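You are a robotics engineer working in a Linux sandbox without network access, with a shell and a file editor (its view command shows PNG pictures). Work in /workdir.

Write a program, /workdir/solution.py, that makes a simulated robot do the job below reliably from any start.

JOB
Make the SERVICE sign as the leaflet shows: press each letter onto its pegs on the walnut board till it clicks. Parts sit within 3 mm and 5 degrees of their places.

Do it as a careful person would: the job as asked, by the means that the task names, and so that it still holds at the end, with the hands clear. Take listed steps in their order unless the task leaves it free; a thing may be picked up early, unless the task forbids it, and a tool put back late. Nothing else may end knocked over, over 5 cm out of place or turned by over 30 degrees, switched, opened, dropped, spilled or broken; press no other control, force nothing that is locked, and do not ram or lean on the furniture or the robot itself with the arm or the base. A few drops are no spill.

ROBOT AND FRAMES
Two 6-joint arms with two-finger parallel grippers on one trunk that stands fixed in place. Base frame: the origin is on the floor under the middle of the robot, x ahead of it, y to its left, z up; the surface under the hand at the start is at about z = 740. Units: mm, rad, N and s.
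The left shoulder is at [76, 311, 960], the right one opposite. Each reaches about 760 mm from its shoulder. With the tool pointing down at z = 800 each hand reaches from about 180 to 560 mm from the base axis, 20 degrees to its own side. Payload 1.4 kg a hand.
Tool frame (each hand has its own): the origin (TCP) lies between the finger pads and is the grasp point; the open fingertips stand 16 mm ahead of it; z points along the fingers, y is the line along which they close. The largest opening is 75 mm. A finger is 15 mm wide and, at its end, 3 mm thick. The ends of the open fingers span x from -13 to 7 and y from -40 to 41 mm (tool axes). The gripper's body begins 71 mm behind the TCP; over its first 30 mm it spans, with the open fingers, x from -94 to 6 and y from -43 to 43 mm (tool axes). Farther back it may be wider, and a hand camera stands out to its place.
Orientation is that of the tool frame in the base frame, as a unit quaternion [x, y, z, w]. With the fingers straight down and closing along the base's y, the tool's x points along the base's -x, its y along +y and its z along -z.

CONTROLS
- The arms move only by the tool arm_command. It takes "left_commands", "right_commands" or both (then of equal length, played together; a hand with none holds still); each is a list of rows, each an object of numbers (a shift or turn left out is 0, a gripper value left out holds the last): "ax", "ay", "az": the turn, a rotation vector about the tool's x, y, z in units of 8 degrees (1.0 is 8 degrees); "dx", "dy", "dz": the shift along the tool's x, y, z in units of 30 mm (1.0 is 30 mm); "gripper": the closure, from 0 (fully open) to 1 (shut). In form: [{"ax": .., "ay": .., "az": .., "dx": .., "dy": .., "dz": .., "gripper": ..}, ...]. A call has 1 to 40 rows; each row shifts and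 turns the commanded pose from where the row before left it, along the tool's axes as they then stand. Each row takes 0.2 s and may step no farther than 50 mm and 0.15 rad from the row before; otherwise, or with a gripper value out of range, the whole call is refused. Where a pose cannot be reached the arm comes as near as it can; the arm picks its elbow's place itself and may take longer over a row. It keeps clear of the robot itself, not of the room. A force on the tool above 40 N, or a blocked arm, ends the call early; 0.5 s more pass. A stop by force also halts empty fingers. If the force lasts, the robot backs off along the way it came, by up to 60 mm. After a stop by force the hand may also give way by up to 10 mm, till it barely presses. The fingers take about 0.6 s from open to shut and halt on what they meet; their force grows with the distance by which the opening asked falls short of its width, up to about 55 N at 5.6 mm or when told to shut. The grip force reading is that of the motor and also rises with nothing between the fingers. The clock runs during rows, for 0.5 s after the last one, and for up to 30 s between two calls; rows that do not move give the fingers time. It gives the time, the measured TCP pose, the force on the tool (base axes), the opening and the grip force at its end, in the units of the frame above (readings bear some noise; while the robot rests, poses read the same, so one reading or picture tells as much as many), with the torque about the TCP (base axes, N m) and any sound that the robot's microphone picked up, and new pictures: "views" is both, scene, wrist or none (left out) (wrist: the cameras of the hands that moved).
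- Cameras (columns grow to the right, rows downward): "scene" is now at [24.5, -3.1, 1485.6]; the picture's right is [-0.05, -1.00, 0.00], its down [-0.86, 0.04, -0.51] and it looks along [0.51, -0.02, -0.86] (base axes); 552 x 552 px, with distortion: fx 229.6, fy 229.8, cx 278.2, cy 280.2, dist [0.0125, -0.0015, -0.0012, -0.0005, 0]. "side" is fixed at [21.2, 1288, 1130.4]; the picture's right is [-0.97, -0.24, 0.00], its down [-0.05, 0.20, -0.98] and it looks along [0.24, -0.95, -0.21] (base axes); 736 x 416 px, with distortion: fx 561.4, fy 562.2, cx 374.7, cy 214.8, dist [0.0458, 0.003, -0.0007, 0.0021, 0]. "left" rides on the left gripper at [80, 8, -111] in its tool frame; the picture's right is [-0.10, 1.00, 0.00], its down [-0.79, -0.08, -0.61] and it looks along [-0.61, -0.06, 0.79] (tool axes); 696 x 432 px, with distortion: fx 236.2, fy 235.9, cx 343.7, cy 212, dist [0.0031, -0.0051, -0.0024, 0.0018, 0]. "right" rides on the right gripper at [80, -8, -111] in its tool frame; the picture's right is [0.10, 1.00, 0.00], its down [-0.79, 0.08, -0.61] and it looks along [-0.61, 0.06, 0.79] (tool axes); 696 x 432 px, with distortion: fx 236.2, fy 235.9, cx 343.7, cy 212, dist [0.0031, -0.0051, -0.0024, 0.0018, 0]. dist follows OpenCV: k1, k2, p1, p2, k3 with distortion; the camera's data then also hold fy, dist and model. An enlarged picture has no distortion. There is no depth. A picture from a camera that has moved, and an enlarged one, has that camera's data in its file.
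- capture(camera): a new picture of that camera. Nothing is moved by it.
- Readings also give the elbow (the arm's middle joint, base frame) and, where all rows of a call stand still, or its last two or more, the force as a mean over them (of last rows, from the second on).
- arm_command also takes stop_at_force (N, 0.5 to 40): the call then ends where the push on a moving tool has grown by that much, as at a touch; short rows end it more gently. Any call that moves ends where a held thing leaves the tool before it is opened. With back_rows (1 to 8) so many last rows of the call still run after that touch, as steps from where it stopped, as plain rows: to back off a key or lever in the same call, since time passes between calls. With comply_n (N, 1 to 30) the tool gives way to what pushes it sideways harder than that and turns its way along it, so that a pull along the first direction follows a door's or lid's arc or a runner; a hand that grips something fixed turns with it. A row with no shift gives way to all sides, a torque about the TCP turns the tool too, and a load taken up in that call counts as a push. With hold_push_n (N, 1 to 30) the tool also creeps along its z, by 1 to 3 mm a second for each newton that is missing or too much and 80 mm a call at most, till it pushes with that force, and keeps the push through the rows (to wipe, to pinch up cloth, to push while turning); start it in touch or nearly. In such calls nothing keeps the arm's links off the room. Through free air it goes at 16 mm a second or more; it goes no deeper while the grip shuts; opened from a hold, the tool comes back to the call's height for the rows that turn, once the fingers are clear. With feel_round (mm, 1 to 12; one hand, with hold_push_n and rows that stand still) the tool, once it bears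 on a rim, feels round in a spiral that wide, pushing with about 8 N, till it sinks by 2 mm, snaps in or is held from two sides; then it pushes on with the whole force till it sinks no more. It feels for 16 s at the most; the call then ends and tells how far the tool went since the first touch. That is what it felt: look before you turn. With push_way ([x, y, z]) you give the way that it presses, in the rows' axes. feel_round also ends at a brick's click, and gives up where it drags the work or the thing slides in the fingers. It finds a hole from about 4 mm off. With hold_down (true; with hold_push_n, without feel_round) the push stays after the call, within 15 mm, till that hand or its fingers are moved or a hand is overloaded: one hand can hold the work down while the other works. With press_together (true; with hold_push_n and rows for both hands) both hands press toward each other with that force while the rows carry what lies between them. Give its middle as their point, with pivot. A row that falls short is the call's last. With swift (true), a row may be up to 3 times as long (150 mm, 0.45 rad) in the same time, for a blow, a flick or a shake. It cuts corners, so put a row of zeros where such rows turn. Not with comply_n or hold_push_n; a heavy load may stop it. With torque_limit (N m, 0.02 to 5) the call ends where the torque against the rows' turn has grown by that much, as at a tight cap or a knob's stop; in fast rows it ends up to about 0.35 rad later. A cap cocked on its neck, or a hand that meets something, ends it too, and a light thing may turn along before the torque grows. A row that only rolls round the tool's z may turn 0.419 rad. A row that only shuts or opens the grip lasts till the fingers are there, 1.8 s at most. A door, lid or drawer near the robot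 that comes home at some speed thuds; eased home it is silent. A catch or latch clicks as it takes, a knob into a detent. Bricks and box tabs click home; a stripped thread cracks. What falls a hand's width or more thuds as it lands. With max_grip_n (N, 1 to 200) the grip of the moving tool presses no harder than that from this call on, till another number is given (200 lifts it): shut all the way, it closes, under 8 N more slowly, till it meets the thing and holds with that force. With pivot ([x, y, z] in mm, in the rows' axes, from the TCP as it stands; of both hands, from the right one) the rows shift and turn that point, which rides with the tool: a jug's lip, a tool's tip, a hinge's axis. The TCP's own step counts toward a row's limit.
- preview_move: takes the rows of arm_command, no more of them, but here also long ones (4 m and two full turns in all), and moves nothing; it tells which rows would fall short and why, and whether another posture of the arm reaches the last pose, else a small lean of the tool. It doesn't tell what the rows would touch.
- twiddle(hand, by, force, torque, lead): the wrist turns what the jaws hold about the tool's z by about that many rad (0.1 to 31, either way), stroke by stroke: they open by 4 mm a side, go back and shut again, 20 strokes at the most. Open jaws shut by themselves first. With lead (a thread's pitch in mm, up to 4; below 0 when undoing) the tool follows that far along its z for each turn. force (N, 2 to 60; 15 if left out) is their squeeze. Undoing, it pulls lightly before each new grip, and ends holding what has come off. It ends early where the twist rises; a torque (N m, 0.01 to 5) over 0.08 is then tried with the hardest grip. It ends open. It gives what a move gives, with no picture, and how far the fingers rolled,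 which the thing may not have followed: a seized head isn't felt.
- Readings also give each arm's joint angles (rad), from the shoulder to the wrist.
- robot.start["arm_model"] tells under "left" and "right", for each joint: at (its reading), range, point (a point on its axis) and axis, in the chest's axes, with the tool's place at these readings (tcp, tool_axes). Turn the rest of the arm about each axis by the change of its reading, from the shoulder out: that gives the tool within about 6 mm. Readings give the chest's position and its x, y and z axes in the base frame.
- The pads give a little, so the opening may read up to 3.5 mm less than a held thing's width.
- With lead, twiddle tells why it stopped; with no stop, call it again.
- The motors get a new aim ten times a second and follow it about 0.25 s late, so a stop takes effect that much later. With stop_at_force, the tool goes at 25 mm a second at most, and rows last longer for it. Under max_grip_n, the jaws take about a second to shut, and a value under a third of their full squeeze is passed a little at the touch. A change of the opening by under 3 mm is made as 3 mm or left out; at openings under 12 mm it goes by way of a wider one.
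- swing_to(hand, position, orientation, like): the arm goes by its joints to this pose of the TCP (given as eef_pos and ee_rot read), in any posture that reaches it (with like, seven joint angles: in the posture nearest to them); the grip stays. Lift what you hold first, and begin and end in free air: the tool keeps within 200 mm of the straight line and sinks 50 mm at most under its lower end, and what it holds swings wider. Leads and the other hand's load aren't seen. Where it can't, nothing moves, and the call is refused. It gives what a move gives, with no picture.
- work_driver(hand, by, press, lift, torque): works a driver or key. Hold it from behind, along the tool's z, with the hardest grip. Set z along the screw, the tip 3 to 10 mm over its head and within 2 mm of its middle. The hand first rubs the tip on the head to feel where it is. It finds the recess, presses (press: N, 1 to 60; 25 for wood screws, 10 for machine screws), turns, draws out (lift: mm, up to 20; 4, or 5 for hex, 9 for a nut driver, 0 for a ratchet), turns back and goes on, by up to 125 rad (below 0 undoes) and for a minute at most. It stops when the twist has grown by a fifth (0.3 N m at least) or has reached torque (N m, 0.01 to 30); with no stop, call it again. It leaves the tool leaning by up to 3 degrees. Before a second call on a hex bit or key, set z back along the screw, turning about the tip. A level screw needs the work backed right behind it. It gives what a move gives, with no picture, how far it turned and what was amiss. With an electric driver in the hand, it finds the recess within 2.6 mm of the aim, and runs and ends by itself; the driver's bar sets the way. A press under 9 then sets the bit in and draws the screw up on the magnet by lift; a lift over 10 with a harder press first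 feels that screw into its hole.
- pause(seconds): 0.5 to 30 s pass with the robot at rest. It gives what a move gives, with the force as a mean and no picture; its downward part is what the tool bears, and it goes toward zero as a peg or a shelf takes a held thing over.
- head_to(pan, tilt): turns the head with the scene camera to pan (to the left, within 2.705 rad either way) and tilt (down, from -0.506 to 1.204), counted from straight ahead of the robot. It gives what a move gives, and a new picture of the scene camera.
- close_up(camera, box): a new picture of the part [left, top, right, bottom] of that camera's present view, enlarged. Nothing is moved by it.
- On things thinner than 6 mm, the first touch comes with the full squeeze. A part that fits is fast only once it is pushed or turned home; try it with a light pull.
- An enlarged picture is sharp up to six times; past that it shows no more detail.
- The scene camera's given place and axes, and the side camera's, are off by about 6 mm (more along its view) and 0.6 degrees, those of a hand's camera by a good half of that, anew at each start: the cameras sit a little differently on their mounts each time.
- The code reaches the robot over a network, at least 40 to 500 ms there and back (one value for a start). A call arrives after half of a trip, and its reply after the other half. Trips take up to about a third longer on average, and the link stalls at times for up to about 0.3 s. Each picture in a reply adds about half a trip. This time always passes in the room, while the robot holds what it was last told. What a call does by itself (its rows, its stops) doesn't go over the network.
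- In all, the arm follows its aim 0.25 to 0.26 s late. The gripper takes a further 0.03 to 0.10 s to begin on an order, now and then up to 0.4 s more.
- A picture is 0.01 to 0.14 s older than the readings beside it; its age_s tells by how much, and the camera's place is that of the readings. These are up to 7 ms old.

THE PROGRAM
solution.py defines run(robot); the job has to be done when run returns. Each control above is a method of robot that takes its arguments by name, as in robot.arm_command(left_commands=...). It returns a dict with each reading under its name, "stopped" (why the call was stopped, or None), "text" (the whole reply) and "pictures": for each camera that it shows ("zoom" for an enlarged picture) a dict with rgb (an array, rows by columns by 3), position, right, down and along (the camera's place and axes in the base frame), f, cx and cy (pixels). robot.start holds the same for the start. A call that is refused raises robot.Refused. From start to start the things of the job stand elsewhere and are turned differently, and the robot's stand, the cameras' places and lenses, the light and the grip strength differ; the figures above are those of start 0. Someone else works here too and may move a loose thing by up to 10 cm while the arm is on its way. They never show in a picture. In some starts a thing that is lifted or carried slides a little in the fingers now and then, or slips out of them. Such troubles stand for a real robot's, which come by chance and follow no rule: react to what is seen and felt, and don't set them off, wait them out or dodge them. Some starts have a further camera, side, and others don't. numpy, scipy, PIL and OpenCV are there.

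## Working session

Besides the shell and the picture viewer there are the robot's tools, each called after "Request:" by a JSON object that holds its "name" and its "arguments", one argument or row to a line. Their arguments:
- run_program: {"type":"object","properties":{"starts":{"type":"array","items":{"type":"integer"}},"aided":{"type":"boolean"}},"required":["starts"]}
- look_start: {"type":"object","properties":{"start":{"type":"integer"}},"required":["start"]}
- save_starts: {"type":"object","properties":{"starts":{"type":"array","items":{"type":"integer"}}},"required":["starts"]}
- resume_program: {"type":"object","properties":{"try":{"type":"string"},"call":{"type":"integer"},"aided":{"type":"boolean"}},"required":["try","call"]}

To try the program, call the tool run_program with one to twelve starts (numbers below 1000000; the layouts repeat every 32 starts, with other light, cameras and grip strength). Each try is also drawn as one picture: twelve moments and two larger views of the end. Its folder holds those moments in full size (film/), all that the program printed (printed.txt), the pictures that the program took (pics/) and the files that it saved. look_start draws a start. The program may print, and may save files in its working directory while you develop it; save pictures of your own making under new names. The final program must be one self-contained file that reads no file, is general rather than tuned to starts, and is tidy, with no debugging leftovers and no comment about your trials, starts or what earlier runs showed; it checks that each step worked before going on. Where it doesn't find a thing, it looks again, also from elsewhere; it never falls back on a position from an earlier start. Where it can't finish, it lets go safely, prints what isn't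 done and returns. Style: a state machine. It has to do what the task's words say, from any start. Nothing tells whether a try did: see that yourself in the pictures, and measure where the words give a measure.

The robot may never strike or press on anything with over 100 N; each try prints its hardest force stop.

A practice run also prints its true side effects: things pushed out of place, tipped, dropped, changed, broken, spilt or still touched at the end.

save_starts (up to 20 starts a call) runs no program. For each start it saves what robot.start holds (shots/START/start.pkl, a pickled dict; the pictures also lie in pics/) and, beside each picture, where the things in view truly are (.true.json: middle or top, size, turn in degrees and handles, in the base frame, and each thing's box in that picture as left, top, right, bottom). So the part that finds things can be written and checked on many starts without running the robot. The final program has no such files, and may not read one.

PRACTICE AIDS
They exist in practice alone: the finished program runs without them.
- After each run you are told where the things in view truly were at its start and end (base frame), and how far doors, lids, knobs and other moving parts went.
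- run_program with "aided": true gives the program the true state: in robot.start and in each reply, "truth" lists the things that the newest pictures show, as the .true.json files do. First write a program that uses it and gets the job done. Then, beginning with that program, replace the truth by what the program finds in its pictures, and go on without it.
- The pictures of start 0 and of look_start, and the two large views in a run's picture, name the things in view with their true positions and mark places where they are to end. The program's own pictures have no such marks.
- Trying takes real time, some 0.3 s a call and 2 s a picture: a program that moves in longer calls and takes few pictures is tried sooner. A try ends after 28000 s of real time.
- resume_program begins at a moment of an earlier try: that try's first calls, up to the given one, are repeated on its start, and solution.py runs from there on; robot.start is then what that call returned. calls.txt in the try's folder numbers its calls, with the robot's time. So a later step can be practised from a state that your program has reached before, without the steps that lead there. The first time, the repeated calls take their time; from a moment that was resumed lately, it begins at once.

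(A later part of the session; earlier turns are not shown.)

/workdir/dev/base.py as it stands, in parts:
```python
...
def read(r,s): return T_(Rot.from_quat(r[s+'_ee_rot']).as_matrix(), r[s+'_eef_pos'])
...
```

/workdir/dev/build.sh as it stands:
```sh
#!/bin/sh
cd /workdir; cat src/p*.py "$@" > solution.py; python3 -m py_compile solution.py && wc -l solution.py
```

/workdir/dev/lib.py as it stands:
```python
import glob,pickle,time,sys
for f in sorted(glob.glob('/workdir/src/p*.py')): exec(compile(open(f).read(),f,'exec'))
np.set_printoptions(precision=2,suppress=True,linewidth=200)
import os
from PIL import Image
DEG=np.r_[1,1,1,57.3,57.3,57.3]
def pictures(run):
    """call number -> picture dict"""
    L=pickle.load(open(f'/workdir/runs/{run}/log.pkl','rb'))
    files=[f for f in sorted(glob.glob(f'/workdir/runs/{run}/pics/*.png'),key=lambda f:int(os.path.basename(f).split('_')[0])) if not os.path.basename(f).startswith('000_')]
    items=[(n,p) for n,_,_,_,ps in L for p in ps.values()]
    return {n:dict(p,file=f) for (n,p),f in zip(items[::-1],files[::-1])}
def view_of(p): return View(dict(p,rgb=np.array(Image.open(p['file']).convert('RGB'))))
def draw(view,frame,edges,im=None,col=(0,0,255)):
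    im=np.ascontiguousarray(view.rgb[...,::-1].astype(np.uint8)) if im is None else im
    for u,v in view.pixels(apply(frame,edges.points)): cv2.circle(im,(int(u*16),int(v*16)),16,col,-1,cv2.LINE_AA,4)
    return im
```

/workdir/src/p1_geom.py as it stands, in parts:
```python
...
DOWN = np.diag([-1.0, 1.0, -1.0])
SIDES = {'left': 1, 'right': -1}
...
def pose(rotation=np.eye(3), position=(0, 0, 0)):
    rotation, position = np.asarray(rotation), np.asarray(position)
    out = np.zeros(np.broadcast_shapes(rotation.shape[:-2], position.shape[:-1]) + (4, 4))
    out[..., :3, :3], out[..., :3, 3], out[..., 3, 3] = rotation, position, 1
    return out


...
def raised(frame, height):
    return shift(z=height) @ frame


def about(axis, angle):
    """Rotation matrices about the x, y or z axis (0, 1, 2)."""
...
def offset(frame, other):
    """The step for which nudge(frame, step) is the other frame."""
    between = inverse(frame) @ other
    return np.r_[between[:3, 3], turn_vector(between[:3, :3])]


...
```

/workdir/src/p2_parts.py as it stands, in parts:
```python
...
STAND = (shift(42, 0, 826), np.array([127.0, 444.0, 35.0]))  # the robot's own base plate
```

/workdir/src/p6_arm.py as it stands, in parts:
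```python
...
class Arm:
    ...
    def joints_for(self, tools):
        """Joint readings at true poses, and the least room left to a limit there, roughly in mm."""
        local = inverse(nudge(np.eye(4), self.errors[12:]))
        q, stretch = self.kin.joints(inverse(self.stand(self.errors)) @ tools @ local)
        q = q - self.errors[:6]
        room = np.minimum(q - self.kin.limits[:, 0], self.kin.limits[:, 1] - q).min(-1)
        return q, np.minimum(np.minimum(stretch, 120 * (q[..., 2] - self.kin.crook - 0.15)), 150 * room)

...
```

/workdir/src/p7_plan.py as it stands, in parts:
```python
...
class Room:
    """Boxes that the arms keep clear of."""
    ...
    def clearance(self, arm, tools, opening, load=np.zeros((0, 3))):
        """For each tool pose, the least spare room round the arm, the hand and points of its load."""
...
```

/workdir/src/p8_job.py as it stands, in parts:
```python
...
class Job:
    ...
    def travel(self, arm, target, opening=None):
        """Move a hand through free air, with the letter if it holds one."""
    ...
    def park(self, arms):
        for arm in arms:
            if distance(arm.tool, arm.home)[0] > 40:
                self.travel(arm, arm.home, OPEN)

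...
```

```bash
cd /workdir; grep -v '^$' runs/018_start9/printed.txt | cut -c1-150 | grep -v "sink\|  press" | sed -n '20,135p'; grep survey runs/018_start4/printed.txt
```

```text
[21 48s] errors [-0.42  0.05  0.33  0.15  0.24  1.03] [ 8.14  1.19 -0.3 ] [-0.28 -0.3  -0.05]
[21 48s] travel right [ 120.  -520.   999.9] 33 83.8
[22 56s] PLAN S [319.02 206.33] 1.0 left 32 True 0 None
[22 56s] travel left [312.54 222.62 814.  ] 27 29.6
[24 62s] letter S 0.26 0.11 [-32.31  -5.84  -1.8   -0.19   0.44   2.49]
approach: the S is not where it was
[25 63s] travel left [120.  520.  999.9] 27 32.1
[30 70s] survey [441.92 -70.74 760.7 ] [('S', [357.0, 282.0]), ('C', [347.0, 430.0]), ('lying I', [444.0, 253.0]), ('V', [524.0, -504.0]), ('L', [576.
[30 70s] PLAN S [356.82 282.03] 1.15 left 32 False -12 None
[30 70s] travel left [359.06 269.28 814.75] 27 29.8
[32 78s] letter S 0.96 0.98 [-2.    1.47 -1.83  0.61 -0.16  0.28]
[35 80s] letter S 0.97 0.95 [-0.19  0.17 -0.26  0.05 -0.17  0.02]
[41 88s] shut 45.5 57.9 [0.85 0.53 0.01 0.18 0.15 0.24]
[42 89s] travel left [430.74 108.14 817.92] 25 9.5
[44 95s] held 0.96 [-0.63  0.92  0.05 -0.06  0.02 -0.34]
[44 95s] board 0.83 [ 1.03 -1.17  2.4   0.66 -0.29  0.06]
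[44 95s]   letter vs home [-3.37  1.34 32.64 -1.39  0.27  0.04]
[47 97s] held 0.94 [-0.04  0.06  0.3   0.17  0.2  -0.  ]
[47 97s] board 0.77 [ 0.16 -0.12 -0.34  0.15  0.09 -0.08]
[47 97s]   letter vs home [ 0.73 -0.49 13.65  0.35 -0.01 -0.35]
[59 109s] letter S 0.95 0.95 [-0.05 -0.12 -0.45 -0.25  0.11  0.25]
[59 109s] board 0.85 [-0.25  0.35 -0.63 -0.08  0.11  0.12]
[59 109s] INSPECT S [ 0.16 -0.14  1.04 -0.17  0.01  0.13] False
[59 109s] press pose 10.000000000000012 (np.float64(16.729893855559897), np.float64(0.4427440290889349))
[59 109s] travel left [440.66 104.36 815.  ] 7 1.0
[68 120s]    >> None ['heard: snap']
[70 123s] travel left [427.91 108.48 809.02] 7 1.0
[72 125s] letter S 0.96 0.97 [-0.16  0.54 -1.33 -0.    0.08 -0.25]
[72 125s] board 0.87 [-0.07 -0.18 -0.18  0.11  0.08 -0.15]
[72 125s] INSPECT S [ 0.05  0.13 -0.33 -0.25  0.03  0.03] True
[72 125s] PLAN E [503.54 351.65] 1.01 left 0 True 0 None
[72 125s] travel left [504.93 354.87 814.  ] 17 0.8
[74 130s] letter E 0.97 0.9 [ 2.05 -4.85  0.72  0.31  0.2   0.21]
[78 133s] letter E 0.99 0.89 [ 0.53  1.48 -0.41  0.19 -0.16 -0.26]
[84 140s] shut 39.4 58.0 [-0.02  0.29 -0.19  0.22  0.09 -0.07]
[85 141s] travel left [439.6   45.47 817.19] 19 3.0
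[87 146s] held 0.91 [ 0.21  0.23  0.57  0.26 -0.51 -0.22]
[87 146s] board 0.94 [ 0.52 -0.36  1.42  0.15 -0.59  0.01]
[87 146s]   letter vs home [-1.74  2.05 36.59  0.16 -0.07 -0.3 ]
[90 148s] held 0.97 [ 0.01  0.02 -0.08 -0.05  0.3   0.09]
[90 148s] board 0.81 [ 0.47  0.27  0.81  0.08 -0.18 -0.12]
[90 148s]   letter vs home [-0.21 -0.79 11.46 -0.19  0.51  0.13]
[99 157s] letter E 1.0 0.84 [-1.07  0.05 -1.04  0.31 -0.07  0.11]
[99 157s] board 0.91 [-1.27  0.3  -0.27 -0.11  0.01  0.23]
[99 157s] INSPECT E [ 0.18  0.16  0.41  0.41 -0.08 -0.11] False
[99 157s] press pose 10.000000000000012 (np.float64(9.943976920174858), np.float64(0.18713297148611907))
[99 157s] travel left [445.68  44.44 815.  ] 4 1.0
[109 168s]    >> None ['heard: snap']
[111 172s] travel left [437.95  45.25 805.2 ] 4 1.0
[113 173s] letter E 1.0 0.84 [-0.71  1.08 -1.67  0.13  0.03  0.04]
[113 173s] board 0.85 [-0.43  1.17 -0.28  0.04 -0.06  0.13]
[113 173s] INSPECT E [-0.09  0.39 -0.88  0.5   0.   -0.2 ] True
[113 173s] PLAN R [ 288.68 -234.16] 1.05 right 0 True 10 None
[113 173s] travel left [120.  520.  999.9] 35 1.0
[114 181s] travel right [ 298.02 -235.55  814.8 ] 18 30.9
[116 185s] letter R 1.0 0.96 [-0.15  0.31 -2.78  0.64 -0.63  0.23]
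[118 187s] letter R 0.99 0.96 [ 0.28  0.22  0.07  0.11 -0.05 -0.04]
[124 194s] shut 46.4 58.1 [-0.31 -0.44  1.21  0.25 -0.11  0.04]
[125 196s]    >> stopped in row 4 (right hand): the held thing left the tool; the commanded pose is now the measured one ['stopped in row 4 (right han
grasp: the right arm stopped: stopped in row 4 (right hand): the held thing left the tool; the commanded pose is now the measured one
[126 197s] travel right [ 120.  -520.   999.9] 18 29.7
[131 202s] survey [441.92 -70.74 760.7 ] [('lying I', [444.0, 253.0]), ('C', [347.0, 430.0]), ('V', [524.0, -504.0]), ('L', [576.0, 129.0]), ('R', [30
[131 202s] PLAN R [ 308.71 -241.58] 1.05 right 0 True 10 None
[131 202s] travel right [ 317.87 -243.87  814.8 ] 18 30.9
[133 208s] letter R 0.99 0.96 [ 0.63 -1.13 -0.15  0.01  0.05  0.12]
[135 209s] letter R 0.99 0.96 [ 0.25  0.04 -0.15  0.05 -0.11 -0.13]
[142 216s] shut 46.4 57.7 [ 0.92 -0.97  0.4  -0.06 -0.04  0.2 ]
[143 218s] travel right [451.12 -19.25 817.64] 13 13.0
[145 221s] held 0.95 [0.1  0.48 0.63 0.08 0.34 0.18]
[145 221s] board 0.89 [-3.08 -1.07  0.11  0.08  0.61  0.09]
[145 221s]   letter vs home [ 4.66  1.56 35.42  0.01 -0.21  0.06]
[148 224s] held 0.99 [ 0.02  0.01  0.04  0.   -0.14 -0.04]
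[148 224s] board 0.87 [ 0.03  0.14  0.58  0.11  0.12 -0.14]
[148 224s]   letter vs home [-0.63  0.16 13.02 -0.09 -0.23  0.06]
[156 232s] letter R 0.99 0.94 [ 0.17 -0.21 -0.66 -0.14  0.08  0.02]
[156 232s] board 0.91 [ 0.26 -0.28 -0.43 -0.13 -0.06 -0.05]
[156 232s] INSPECT R [-0.06 -0.03  1.03 -0.01  0.14  0.07] False
[156 232s] press pose 10.000000000000012 (np.float64(15.033067637643859), np.float64(0.01479112773455315))
[156 232s] travel right [443.39  -8.   815.  ] 2 0.5
[167 244s]    >> None ['heard: snap']
[169 247s] travel right [448.65 -19.18 807.56] 4 1.0
[171 249s] letter R 0.99 0.94 [ 1.48  1.14 -1.71 -0.02  0.1  -0.08]
[171 249s] board 0.91 [ 1.26  0.91 -0.54 -0.06  0.1   0.  ]
[171 249s] INSPECT R [ 0.16  0.21 -0.25  0.02  0.17 -0.01] True
[171 249s] PLAN V [ 524.24 -503.98] 1.3 right 14.7 True 10 None
[171 249s] travel right [ 547.   -491.49  814.8 ] 21 1.6
[173 254s] letter V 0.94 0.97 [ 7.48 -3.61  3.16 -1.48 -1.08  0.01]
[176 257s] letter V 0.9 0.9 [ 0.55  0.08  0.97  0.37 -0.16  0.11]
[183 265s] shut 13.3 58.3 [ 1.1  -0.1   2.09 -0.07  0.34  0.14]
[184 267s] travel right [461.64 -72.76 816.05] 19 12.9
[186 271s] held 0.91 [-0.06 -0.56  0.94  0.22  0.49 -0.31]
[186 271s] board 0.97 [-1.41 -0.16 -1.26  0.86  0.48  0.24]
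[186 271s]   letter vs home [ 1.1  -0.87 34.8  -1.21 -0.19 -0.42]
[189 274s] held 0.94 [ 0.23 -0.13 -2.69  4.66  3.01 -0.02]
[189 274s] board 0.99 [ 0.36 -0.47 -0.61 -0.16 -0.25  0.1 ]
[189 274s]   letter vs home [ 0.92 -0.25  9.83  4.98  3.2  -0.06]
[198 283s] letter V 0.94 0.91 [ 1.22 -0.28  1.77 -1.68  0.45 -0.  ]
[198 283s] board 0.99 [ 1.07  0.18  0.42 -0.15  0.15 -0.33]
[198 283s] INSPECT V [ 0.09 -0.42  2.6  -1.54  0.29  0.33] False
[198 283s] press pose 10.000000000000012 (np.float64(19.020686560605256), np.float64(0.2884637699056452))
[198 283s] travel right [457.95 -88.38 815.  ] 5 1.0
[209 295s]    >> None ['heard: snap']
[211 298s] travel right [462.05 -71.48 806.7 ] 5 1.0
[213 300s] letter V 0.94 0.94 [-1.1  -0.95 -1.53 -0.27  0.06  0.03]
[213 300s] board 0.98 [-1.31 -0.95 -0.48 -0.03  0.1   0.13]
[213 300s] INSPECT V [ 0.24 -0.54  1.6  -1.78  0.26  0.23] True
[213 300s] PLAN lying I [444.39 252.89] 3.76 left 0 True 0 (array([490., 330.]), -67)
[213 300s] travel right [ 120.  -520.   999.9] 35 1.0
[214 308s] travel left [444.59 254.67 814.  ] 39 42.2
[216 316s] letter I 0.84 0.86 [  0.19 -32.63  46.4   -0.35   0.51  -0.38]
[216 316s] letter lying I 1.0 0.98 [ 2.4  -1.2   0.16 -0.6  -0.27 -0.39]
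[218 318s] letter I 0.86 0.87 [ -1.84 -31.58  36.15   0.05  -0.25   0.06]
[218 318s] letter lying I 0.91 0.97 [ 0.6  -1.25  0.77 -0.6   0.23  0.02]
[224 324s] shut 18.2 57.7 [ 0.2  -0.25  0.33 -0.05  0.36  0.03]
[225 326s] travel left [488.34 329.31 814.  ] 28 16.5
[227 332s] held 1.0 [ 0.03  0.88 -0.97  0.83 -0.19 -0.24]
[6 12s] survey [ 488.64 -123.48  760.7 ] [('C', [501.0, 295.0]), ('V', [293.0, -507.0]), ('S', [677.0, -70.0]), ('lying I', [625.0, 374.0]), ('R', [659.0, -178.0]), ('L', [621.0, 76.0]), ('E', [363.0, -340.0]), ('F', [469.0, -446.0]), ('E', [325.0, -89.0])]
```

```bash
cd /workdir; grep -v '^$' runs/018_start9/printed.txt | cut -c1-220 | sed -n '/^\[227/,$p' | head -64;  grep -v '^$' runs/018_start9/printed.txt | grep "  press\|snap" | cut -c1-100
```

```text
[227 332s] held 1.0 [ 0.03  0.88 -0.97  0.83 -0.19 -0.24]
[229 334s]    sink [-0.26  0.51 10.93] [ 0.7  0.2 -0.5]
[230 335s]    sink [-0.26  0.23  7.73] [-2.1  0.9  0. ]
[231 336s]    sink [ 0.25 -0.06  5.33] [-0.7  0.1 -0.6]
[232 337s]    sink [1.03 0.06 2.45] [0.1 0.3 1.4]
[233 338s]    sink [ 1.13 -0.14  2.26] [1.2 0.2 3.6]
[234 339s]    sink [ 1.23 -0.44  1.96] [ 0.4 -0.2  3.7]
[236 342s] PLAN lying I [491.77 329.76] 2.64 left 90 False 20 None
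[236 342s] travel left [490.13 333.71 815.09] 22 30.1
[238 348s] letter I 0.63 0.74 [3.5  1.31 1.63 0.93 8.46 0.47]
[238 348s] letter lying I 0.93 0.99 [ 2.32  1.85 -1.17  0.64 -1.94  0.12]
[238 348s] holes [84.63 83.84 84.62 83.62 83.8  83.51]
[238 348s] travel left [491.23 335.95 788.68] 7 9.0
[241 351s] letter I 0.86 0.92 [ 27.49   4.93  -7.     0.61 -10.44   0.11]
[241 351s] letter lying I 0.89 0.98 [ 1.37 -0.45  1.52  0.65  0.71  0.31]
[243 353s]    sink [-1.05  0.11 11.46] [0.9 0.1 0.2]
[244 354s]    sink [ 0.16  0.63 10.4 ] [-1.3  0.1  0.9]
[245 355s]    sink [ 0.06 -0.15  7.39] [ 0.2  0.7 -0.7]
[246 356s]    sink [0.66 0.65 5.51] [-0.4  0.8 -0.4]
[247 357s]    sink [ 0.15 -0.14  3.51] [-0.8 -0.4  1.3]
[248 358s]    sink [-0.25 -0.12  1.22] [-0.1  0.3  1. ]
[249 359s]    sink [-0.96 -0.11 -0.88] [-0.7  0.1  2.4]
[250 361s] shut 71.3 57.9 [ 0.43 -0.63  0.54  0.12  0.05 -0.12]
[254 368s]    sink [0.48 0.66 7.04] [-0.1  0.   0.5]
[255 369s]    sink [-0.51 -0.33  3.85] [-1.2  0.6 -0.4]
[256 370s]    sink [ 0.87 -0.72  1.57] [2.9 0.2 0.2]
[257 370s]    sink [ 0.27 -0.01  0.76] [0.6 0.6 0. ]
[257 370s] turned 71.3 [-0.21  0.25  0.16 -0.23  0.16 -0.08]
[259 374s] PLAN I [494.7  326.62] 2.27 left 0 True 0 (array([280.,  90.]), -112)
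[259 374s] travel left [492.06 325.5  814.  ] 23 16.4
[261 379s] letter I 0.85 0.99 [ 3.36 -2.27  6.91 -4.   -1.22  0.33]
[261 379s] letter lying I 0.81 0.9 [  7.43  17.56 -47.48   0.02   0.27   0.78]
[261 379s] holes [164.3  155.   165.06 159.6  159.48 158.62]
[264 382s] letter I 0.93 0.99 [-0.07 -1.22 -2.44  0.85  0.07  0.08]
[264 382s] letter lying I 0.56 0.83 [-2.79 -2.25 -0.24 -0.76 -0.38 -0.09]
[266 384s]    sink [-1.46  0.32 14.17] [0.3 0.7 0.4]
[267 385s]    sink [ 3.22  0.5  13.21] [-0.4  0.4  0.2]
[268 386s]    sink [-0.46 -0.13  7.92] [-2.8  0.3  0.3]
[269 387s]    sink [-1.29 -0.19  3.72] [-0.5 -0.1  0.2]
[270 388s]    sink [-1.31 -0.26 -0.17] [-0.7 -0.2 -0.1]
[271 390s] shut 13.1 58.0 [ 0.34 -0.04  0.18  0.    0.17  0.14]
[272 391s] travel left [277.34  91.1  814.  ] 15 4.8
[274 395s] held 1.0 [ 0.07  0.14 -3.2   2.4   0.57 -0.54]
[275 396s]    >> stopped in row 3 (left hand): the held thing left the tool; the commanded pose is now the measured one ['stopped in row 3 (left hand): the held thing left the tool; the commanded pose is now the measured
set_down: the left arm stopped: stopped in row 3 (left hand): the held thing left the tool; the commanded pose is now the measured one
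[276 398s] travel left [120.  520.  999.9] 26 44.3
[281 405s] survey [441.92 -70.74 760.7 ] [('C', [347.0, 430.0]), ('lying I', [287.0, 101.0]), ('L', [576.0, 129.0]), ('E', [587.0, -311.0]), ('F', [421.0, -393.0])]
[281 405s] PLAN lying I [286.52 101.33] 2.61 left 90 True 20 None
[281 405s] travel left [288.57 105.07 815.09] 44 34.0
[284 416s] letter I 0.65 0.79 [-3.31  0.95  0.64 -0.36  0.05  0.16]
[284 416s] letter lying I 0.93 0.98 [-5.78 -0.15 -5.28 -0.18  3.26  0.02]
[284 416s] holes [93.03 93.37 92.92 93.49 92.47 91.95]
[284 416s] travel left [289.2  105.78 788.68] 8 9.1
[287 420s] letter I 0.83 0.39 [ -7.23   2.28   1.35   0.02 -15.8   -0.08]
[287 420s] letter lying I 0.91 0.97 [-3.13  1.19 -0.21  0.17  0.47 -0.4 ]
[291 424s]    sink [ 2.16 -1.29 15.52] [ 0.8  0.7 -0.5]
[292 425s]    sink [ 0.55  0.05 13.92] [-1.   0.1  0.6]
[293 426s]    sink [ 0.25 -1.05 13.62] [0.7 0.  2.8]
[294 427s]    sink [-0.88  0.6   9.68] [0.3 0.4 0.9]
[295 428s]    sink [-1.09 -0.07  6.41] [ 0.3 -0.2  0.6]
[296 429s]    sink [0.06 0.67 2.54] [ 1.7 -0.8 -0.5]
[297 430s]    sink [0.05 0.09 1.05] [ 0.  -0.6 -0.2]
[298 431s]    sink [ 0.14 -0.31  0.26] [0.  1.5 1.7]
[299 432s] shut 71.3 58.0 [-0.65  0.25  0.14  0.18  0.04  0.28]
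[66 117s]    press 12.0 [439.78 105.05 796.66] [-1.3  0.6 12.8]
[67 118s]    press 16.0 [439.19 104.15 796.35] [ 0.2  0.1 18.6]
[68 120s]    >> None ['heard: snap']
[68 120s]    press 20.0 [438.99 105.17 794.56] [ 0.  -1.2 20.8]
[108 167s]    press 12.0 [445.55  44.59 796.47] [-1.1  0.9 13.7]
[109 168s]    >> None ['heard: snap']
[109 168s]    press 16.0 [445.44  44.91 795.08] [ 0.9  0.3 19. ]
[165 242s]    press 12.0 [443.5   -8.23 796.82] [-0.5  0.9 12.1]
[166 243s]    press 16.0 [442.8   -7.93 795.92] [ 0.   0.6 18.7]
[167 244s]    >> None ['heard: snap']
[167 244s]    press 20.0 [442.19  -8.24 795.13] [-0.4  0.6 21.8]
[208 294s]    press 12.0 [457.19 -88.51 796.55] [ 2.1  0.6 14.9]
[209 295s]    >> None ['heard: snap']
[209 295s]    press 16.0 [456.28 -89.02 795.36] [ 0.8  0.5 18.6]
```

```bash
cd /workdir; grep -v '^$' runs/018_start9/printed.txt | cut -c1-330 | sed -n '/^\[299/,$p' | head -8; ls runs/018_start9/film; python3 - <<'EOF'
exec(open('dev/lib.py').read())
L=pickle.load(open('runs/018_start9/log.pkl','rb'))
for n,name,k,r,_ in L:
    if 299<=n<=304: print(n,r['left_eef_pos'],r['left_ee_rot'],r['left_joint angles'],r['left_elbow'])
EOF
```

```text
[299 432s] shut 71.3 58.0 [-0.65  0.25  0.14  0.18  0.04  0.28]
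[304 440s]    sink [-0.85 -0.29  6.55] [0.3 0.9 0.3]
[305 441s]    sink [-0.74  0.24  4.14] [ 0.2 -0.6 -0.4]
[306 442s]    sink [ 1.1  -1.33  1.51] [0.5 0.5 0.2]
[307 443s]    sink [ 0.6   0.01 -0.15] [ 0.  -0.7 -0.1]
[307 443s] turned 71.3 [-0.27  0.51  1.16 -0.43  0.05 -0.15]
[309 445s]    >> None ["left hand out of reach, approached as far as the arm can: row 3 (row 3: the arm would meet the robot's body; short by 5.0 mm and 0.0 rad)"]
turn_over: the left arm stopped: it fell short
00_0s.png
01_26s.png
02_56s.png
03_78s.png
04_100s.png
05_125s.png
06_164s.png
07_202s.png
08_254s.png
09_324s.png
10_404s.png
11_466s.png
299 [276.8, 100.3, 757.5] [0.787, 0.473, -0.344, 0.197] [0.431, 0.534, 0.0, 2.26, 0.429, 0.757, -1.662] [199.9, 235.1, 1187.0]
300 [274.6, 101.0, 766.3] [0.786, 0.473, -0.346, 0.195] [0.433, 0.503, 0.0, 2.26, 0.468, 0.757, -1.663] [193.9, 237.9, 1190.8]
301 [268.5, 90.4, 767.5] [0.843, 0.51, 0.147, -0.092] [1.066, 0.67, 0.0, 1.97, 0.705, 1.857, -0.956] [148.8, 139.0, 1166.9]
302 [268.8, 90.2, 765.5] [0.84, 0.504, 0.171, -0.105] [1.086, 0.707, 0.0, 1.939, 0.733, 1.897, -0.935] [148.9, 130.1, 1161.1]
303 [268.2, 89.2, 766.1] [0.836, 0.502, 0.185, -0.118] [1.1, 0.738, 0.0, 1.904, 0.775, 1.923, -0.909] [150.1, 124.1, 1155.0]
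304 [267.3, 89.5, 764.3] [0.835, 0.503, 0.189, -0.119] [1.103, 0.747, 0.0, 1.902, 0.773, 1.927, -0.902] [149.9, 122.0, 1153.9]
```

View /workdir/runs/018_start9/film.png

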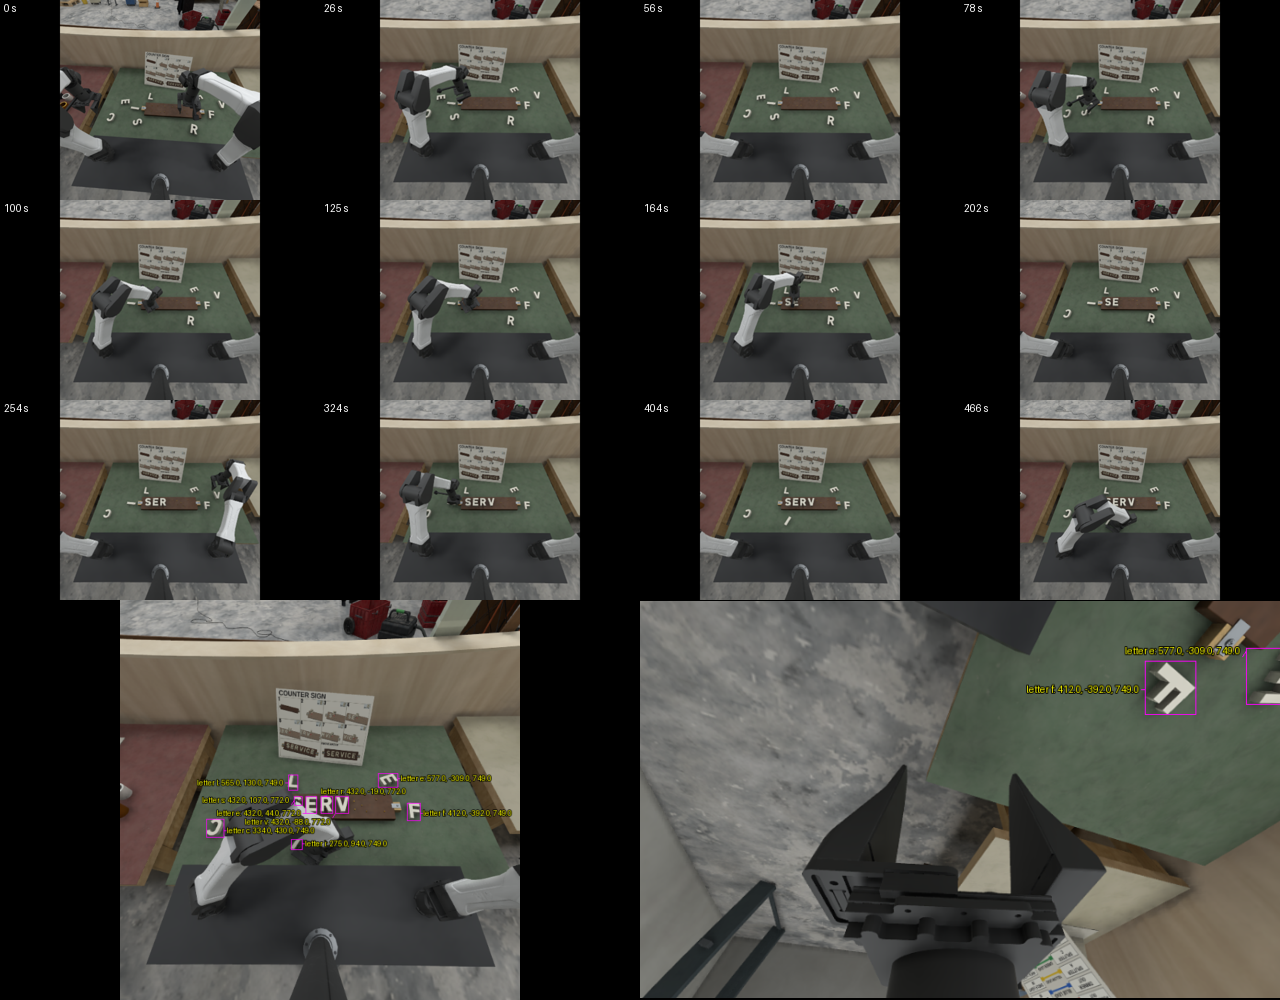

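```bash
cd /workdir; cat > dev/t_x4.py <<'EOF'
class JOB(Job):
    def first(self):
        self.park(self.arms); out=[]
        rng=np.random.default_rng(int(abs(self.robot.start['left_eef_pos'][0])*10))
        room=Room([STAND])
        for arm in self.arms:
            self.travel(arm,pose(DOWN,(400,200*SIDES[arm.side],900)))
            n=0
            while n<220:
                T=pose(about(2,rng.uniform(-np.pi,np.pi))@about(1,-radians(rng.uniform(-30,48)))@DOWN,(rng.uniform(180,400),rng.uniform(-600,600),760))
                Ts=np.array([raised(T,h) for h in (90,60,30,0)])
                if arm.joints_for(Ts)[1].min()<4: continue
                c=room.clearance(arm,Ts,75)
                if c.min()>45 or c.max()<-30: continue
                n+=1
                seq=[pose(T[:3,:3],(420,T[1,3],900))]+list(Ts)
                rows=[dict(zip(('dx','dy','dz','ax','ay','az'),np.r_[offset(a,b)[:3]/30,np.degrees(offset(a,b)[3:])/8].tolist())) for a,b in zip([arm.aim]+seq,seq)]
                r=self.robot.preview_move(**{arm.side+'_commands':rows})
                out.append((arm.side,Ts,r['text'],{k:v for k,v in r.items() if k not in('pictures','text')}))
            self.park([arm])
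        pickle.dump(out,open('probe.pkl','wb'))
        print(out[0][2:],out[1][2])
EOF
dev/build.sh dev/t_log.py dev/t_x4.py
```

```text
1554 solution.py
```

Request:
{"name": "run_program", "arguments": {
  "starts": [9,4]
}}

```text
start 9: the program ran to its end; ended at 68 s after 446 calls; force stops 0; side effects: none; picture: runs/019_start9/film.png
truly, at the start (base frame, mm): letter s middle [308.0, 207.0, 749.0], turned -164.0 degrees; letter e middle [490.0, 352.0, 749.0], turned -168.0 degrees; letter r middle [280.0, -234.0, 749.0], turned -103.0 degrees; letter v middle [517.0, -503.0, 749.0], turned -99.0 degrees; letter i middle [432.0, 254.0, 747.0], turned -15.0 degrees; letter c middle [334.0, 430.0, 749.0], turned 82.0 degrees; letter e middle [577.0, -309.0, 749.0], turned -158.0 degrees; letter f middle [412.0, -392.0, 749.0], turned -96.0 degrees; letter l middle [565.0, 130.0, 749.0], turned -95.0 degrees
truly, at the end (base frame, mm): letter s middle [308.0, 207.0, 749.0], turned -164.0 degrees; letter e middle [490.0, 352.0, 749.0], turned -168.0 degrees; letter r middle [280.0, -234.0, 749.0], turned -103.0 degrees; letter v middle [517.0, -503.0, 749.0], turned -99.0 degrees; letter i middle [432.0, 254.0, 747.0], turned -15.0 degrees; letter c middle [334.0, 430.0, 749.0], turned 82.0 degrees; letter e middle [577.0, -309.0, 749.0], turned -158.0 degrees; letter f middle [412.0, -392.0, 749.0], turned -96.0 degrees
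[0 0s] travel left [120.  520.  999.9] 18 90.7
[1 4s] travel right [ 120.  -520.   999.9] 22 90.7
[2 9s] travel left [400. 200. 900.] 23 92.6
[223 14s] travel left [120.  520.  999.9] 23 90.7
[224 39s] travel right [ 400. -200.  900.] 23 96.0
[445 44s] travel right [ 120.  -520.   999.9] 23 90.7
('left hand would fall short: row 1 (row 1: joint 4 at its end (1 is at the shoulder); short by 35.0 mm and 0.209 rad; another posture of the arm reaches the last pose)', {'stopped': None, 'left hand would fall short': 'row 1 (row 1: joint 4 at its end (1 is at the shoulder); short by 35.0 mm and 0.209 rad; another posture of the arm reaches the last pose)'}) left hand would fall short: row 3, 4, 5 (row 3: the arm would meet the robot's body; short by 6.0 mm and 0.0 rad; no clear posture reaches the last pose from here; it does with the tool turned by [0.244, 0.436, -0.122] rad about the base axes)

start 4: the program ran to its end; ended at 81 s after 446 calls; force stops 0; side effects: none; picture: runs/019_start4/film.png
truly, at the start (base frame, mm): letter s middle [671.0, -66.0, 749.0], turned -16.0 degrees; letter e middle [318.0, -85.0, 749.0], turned 175.0 degrees; letter r middle [652.0, -174.0, 749.0], turned -29.0 degrees; letter v middle [287.0, -505.0, 749.0], turned -55.0 degrees; letter i middle [619.0, 379.0, 747.0], turned -125.0 degrees; letter c middle [495.0, 301.0, 749.0], turned -111.0 degrees; letter e middle [357.0, -337.0, 749.0], turned 144.0 degrees; letter l middle [615.0, 80.0, 749.0], turned -95.0 degrees; letter f middle [462.0, -442.0, 749.0], turned -96.0 degrees
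truly, at the end (base frame, mm): letter s middle [671.0, -66.0, 749.0], turned -16.0 degrees; letter e middle [318.0, -85.0, 749.0], turned 175.0 degrees; letter r middle [652.0, -174.0, 749.0], turned -29.0 degrees; letter v middle [287.0, -505.0, 749.0], turned -55.0 degrees; letter i middle [619.0, 379.0, 747.0], turned -125.0 degrees; letter c middle [495.0, 301.0, 749.0], turned -111.0 degrees; letter e middle [357.0, -337.0, 749.0], turned 144.0 degrees; letter f middle [462.0, -442.0, 749.0], turned -96.0 degrees
[0 0s] travel left [119.9 520.1 999.9] 25 90.5
[1 6s] travel right [ 119.9 -519.9  999.9] 21 27.5
[2 10s] travel left [400. 200. 900.] 23 92.5
[223 16s] travel left [119.9 520.1 999.9] 23 90.5
[224 46s] travel right [ 400. -200.  900.] 23 87.9
[445 51s] travel right [ 119.9 -519.9  999.9] 23 90.4
('every row is in reach', {'stopped': None, 'every row is in reach': ''}) every row is in reach
```

```bash
cd /workdir; ls; ls src dev runs; wc -l src/*.py dev/*.py; cat dev/build.sh
```

```text
__pycache__
ba0.pkl
d0
data0.pkl
dev
fits0.pkl
pics
runs
shapeV.pkl
shape_out.pkl
shots
solution.py
src
start0
view
dev:
base.py
board_ba.py
board_ba2.py
build.sh
finger_fit.py
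gn.py
h2.py
jlog.py
kin.py
lib.py
mont.py
shape_ba.py
shape_ba2.py
shapes0.py
stiff.py
sysid.py
t_log.py
t_survey.py
t_x1.py
t_x2.py
t_x3.py
t_x4.py
test_survey.py
vis0.py

runs:
003_start1
004_start2
005_start2
006_start0
007_start0
008_start0
009_start0
010_start0
011_start1
011_start10
011_start13
011_start14
011_start22
011_start3
011_start4
011_start9
012_start0
012_start1
012_start10
012_start11
012_start2
012_start3
012_start4
012_start5
012_start6
012_start7
012_start8
012_start9
013_start9
014_start9
015_start9
016_start9
017_start4
017_start9
018_start4
018_start9
019_start4
019_start9

src:
p1_geom.py
p2_parts.py
p3_kin.py
p4_view.py
p5_find.py
p6_arm.py
p7_plan.py
p8_job.py
   102 src/p1_geom.py
   124 src/p2_parts.py
    48 src/p3_kin.py
   144 src/p4_view.py
   247 src/p5_find.py
   216 src/p6_arm.py
   224 src/p7_plan.py
   380 src/p8_job.py
    41 dev/base.py
    80 dev/board_ba.py
    34 dev/board_ba2.py
    67 dev/finger_fit.py
    12 dev/gn.py
    27 dev/h2.py
    18 dev/jlog.py
    33 dev/kin.py
    17 dev/lib.py
    18 dev/mont.py
    42 dev/shape_ba.py
    54 dev/shape_ba2.py
    12 dev/shapes0.py
     9 dev/stiff.py
    12 dev/sysid.py
    47 dev/t_log.py
    20 dev/t_survey.py
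    32 dev/t_x1.py
    74 dev/t_x2.py
    22 dev/t_x3.py
    22 dev/t_x4.py
     6 dev/test_survey.py
    56 dev/vis0.py
  2240 total
#!/bin/sh
cd /workdir; cat src/p*.py "$@" > solution.py; python3 -m py_compile solution.py && wc -l solution.py
```

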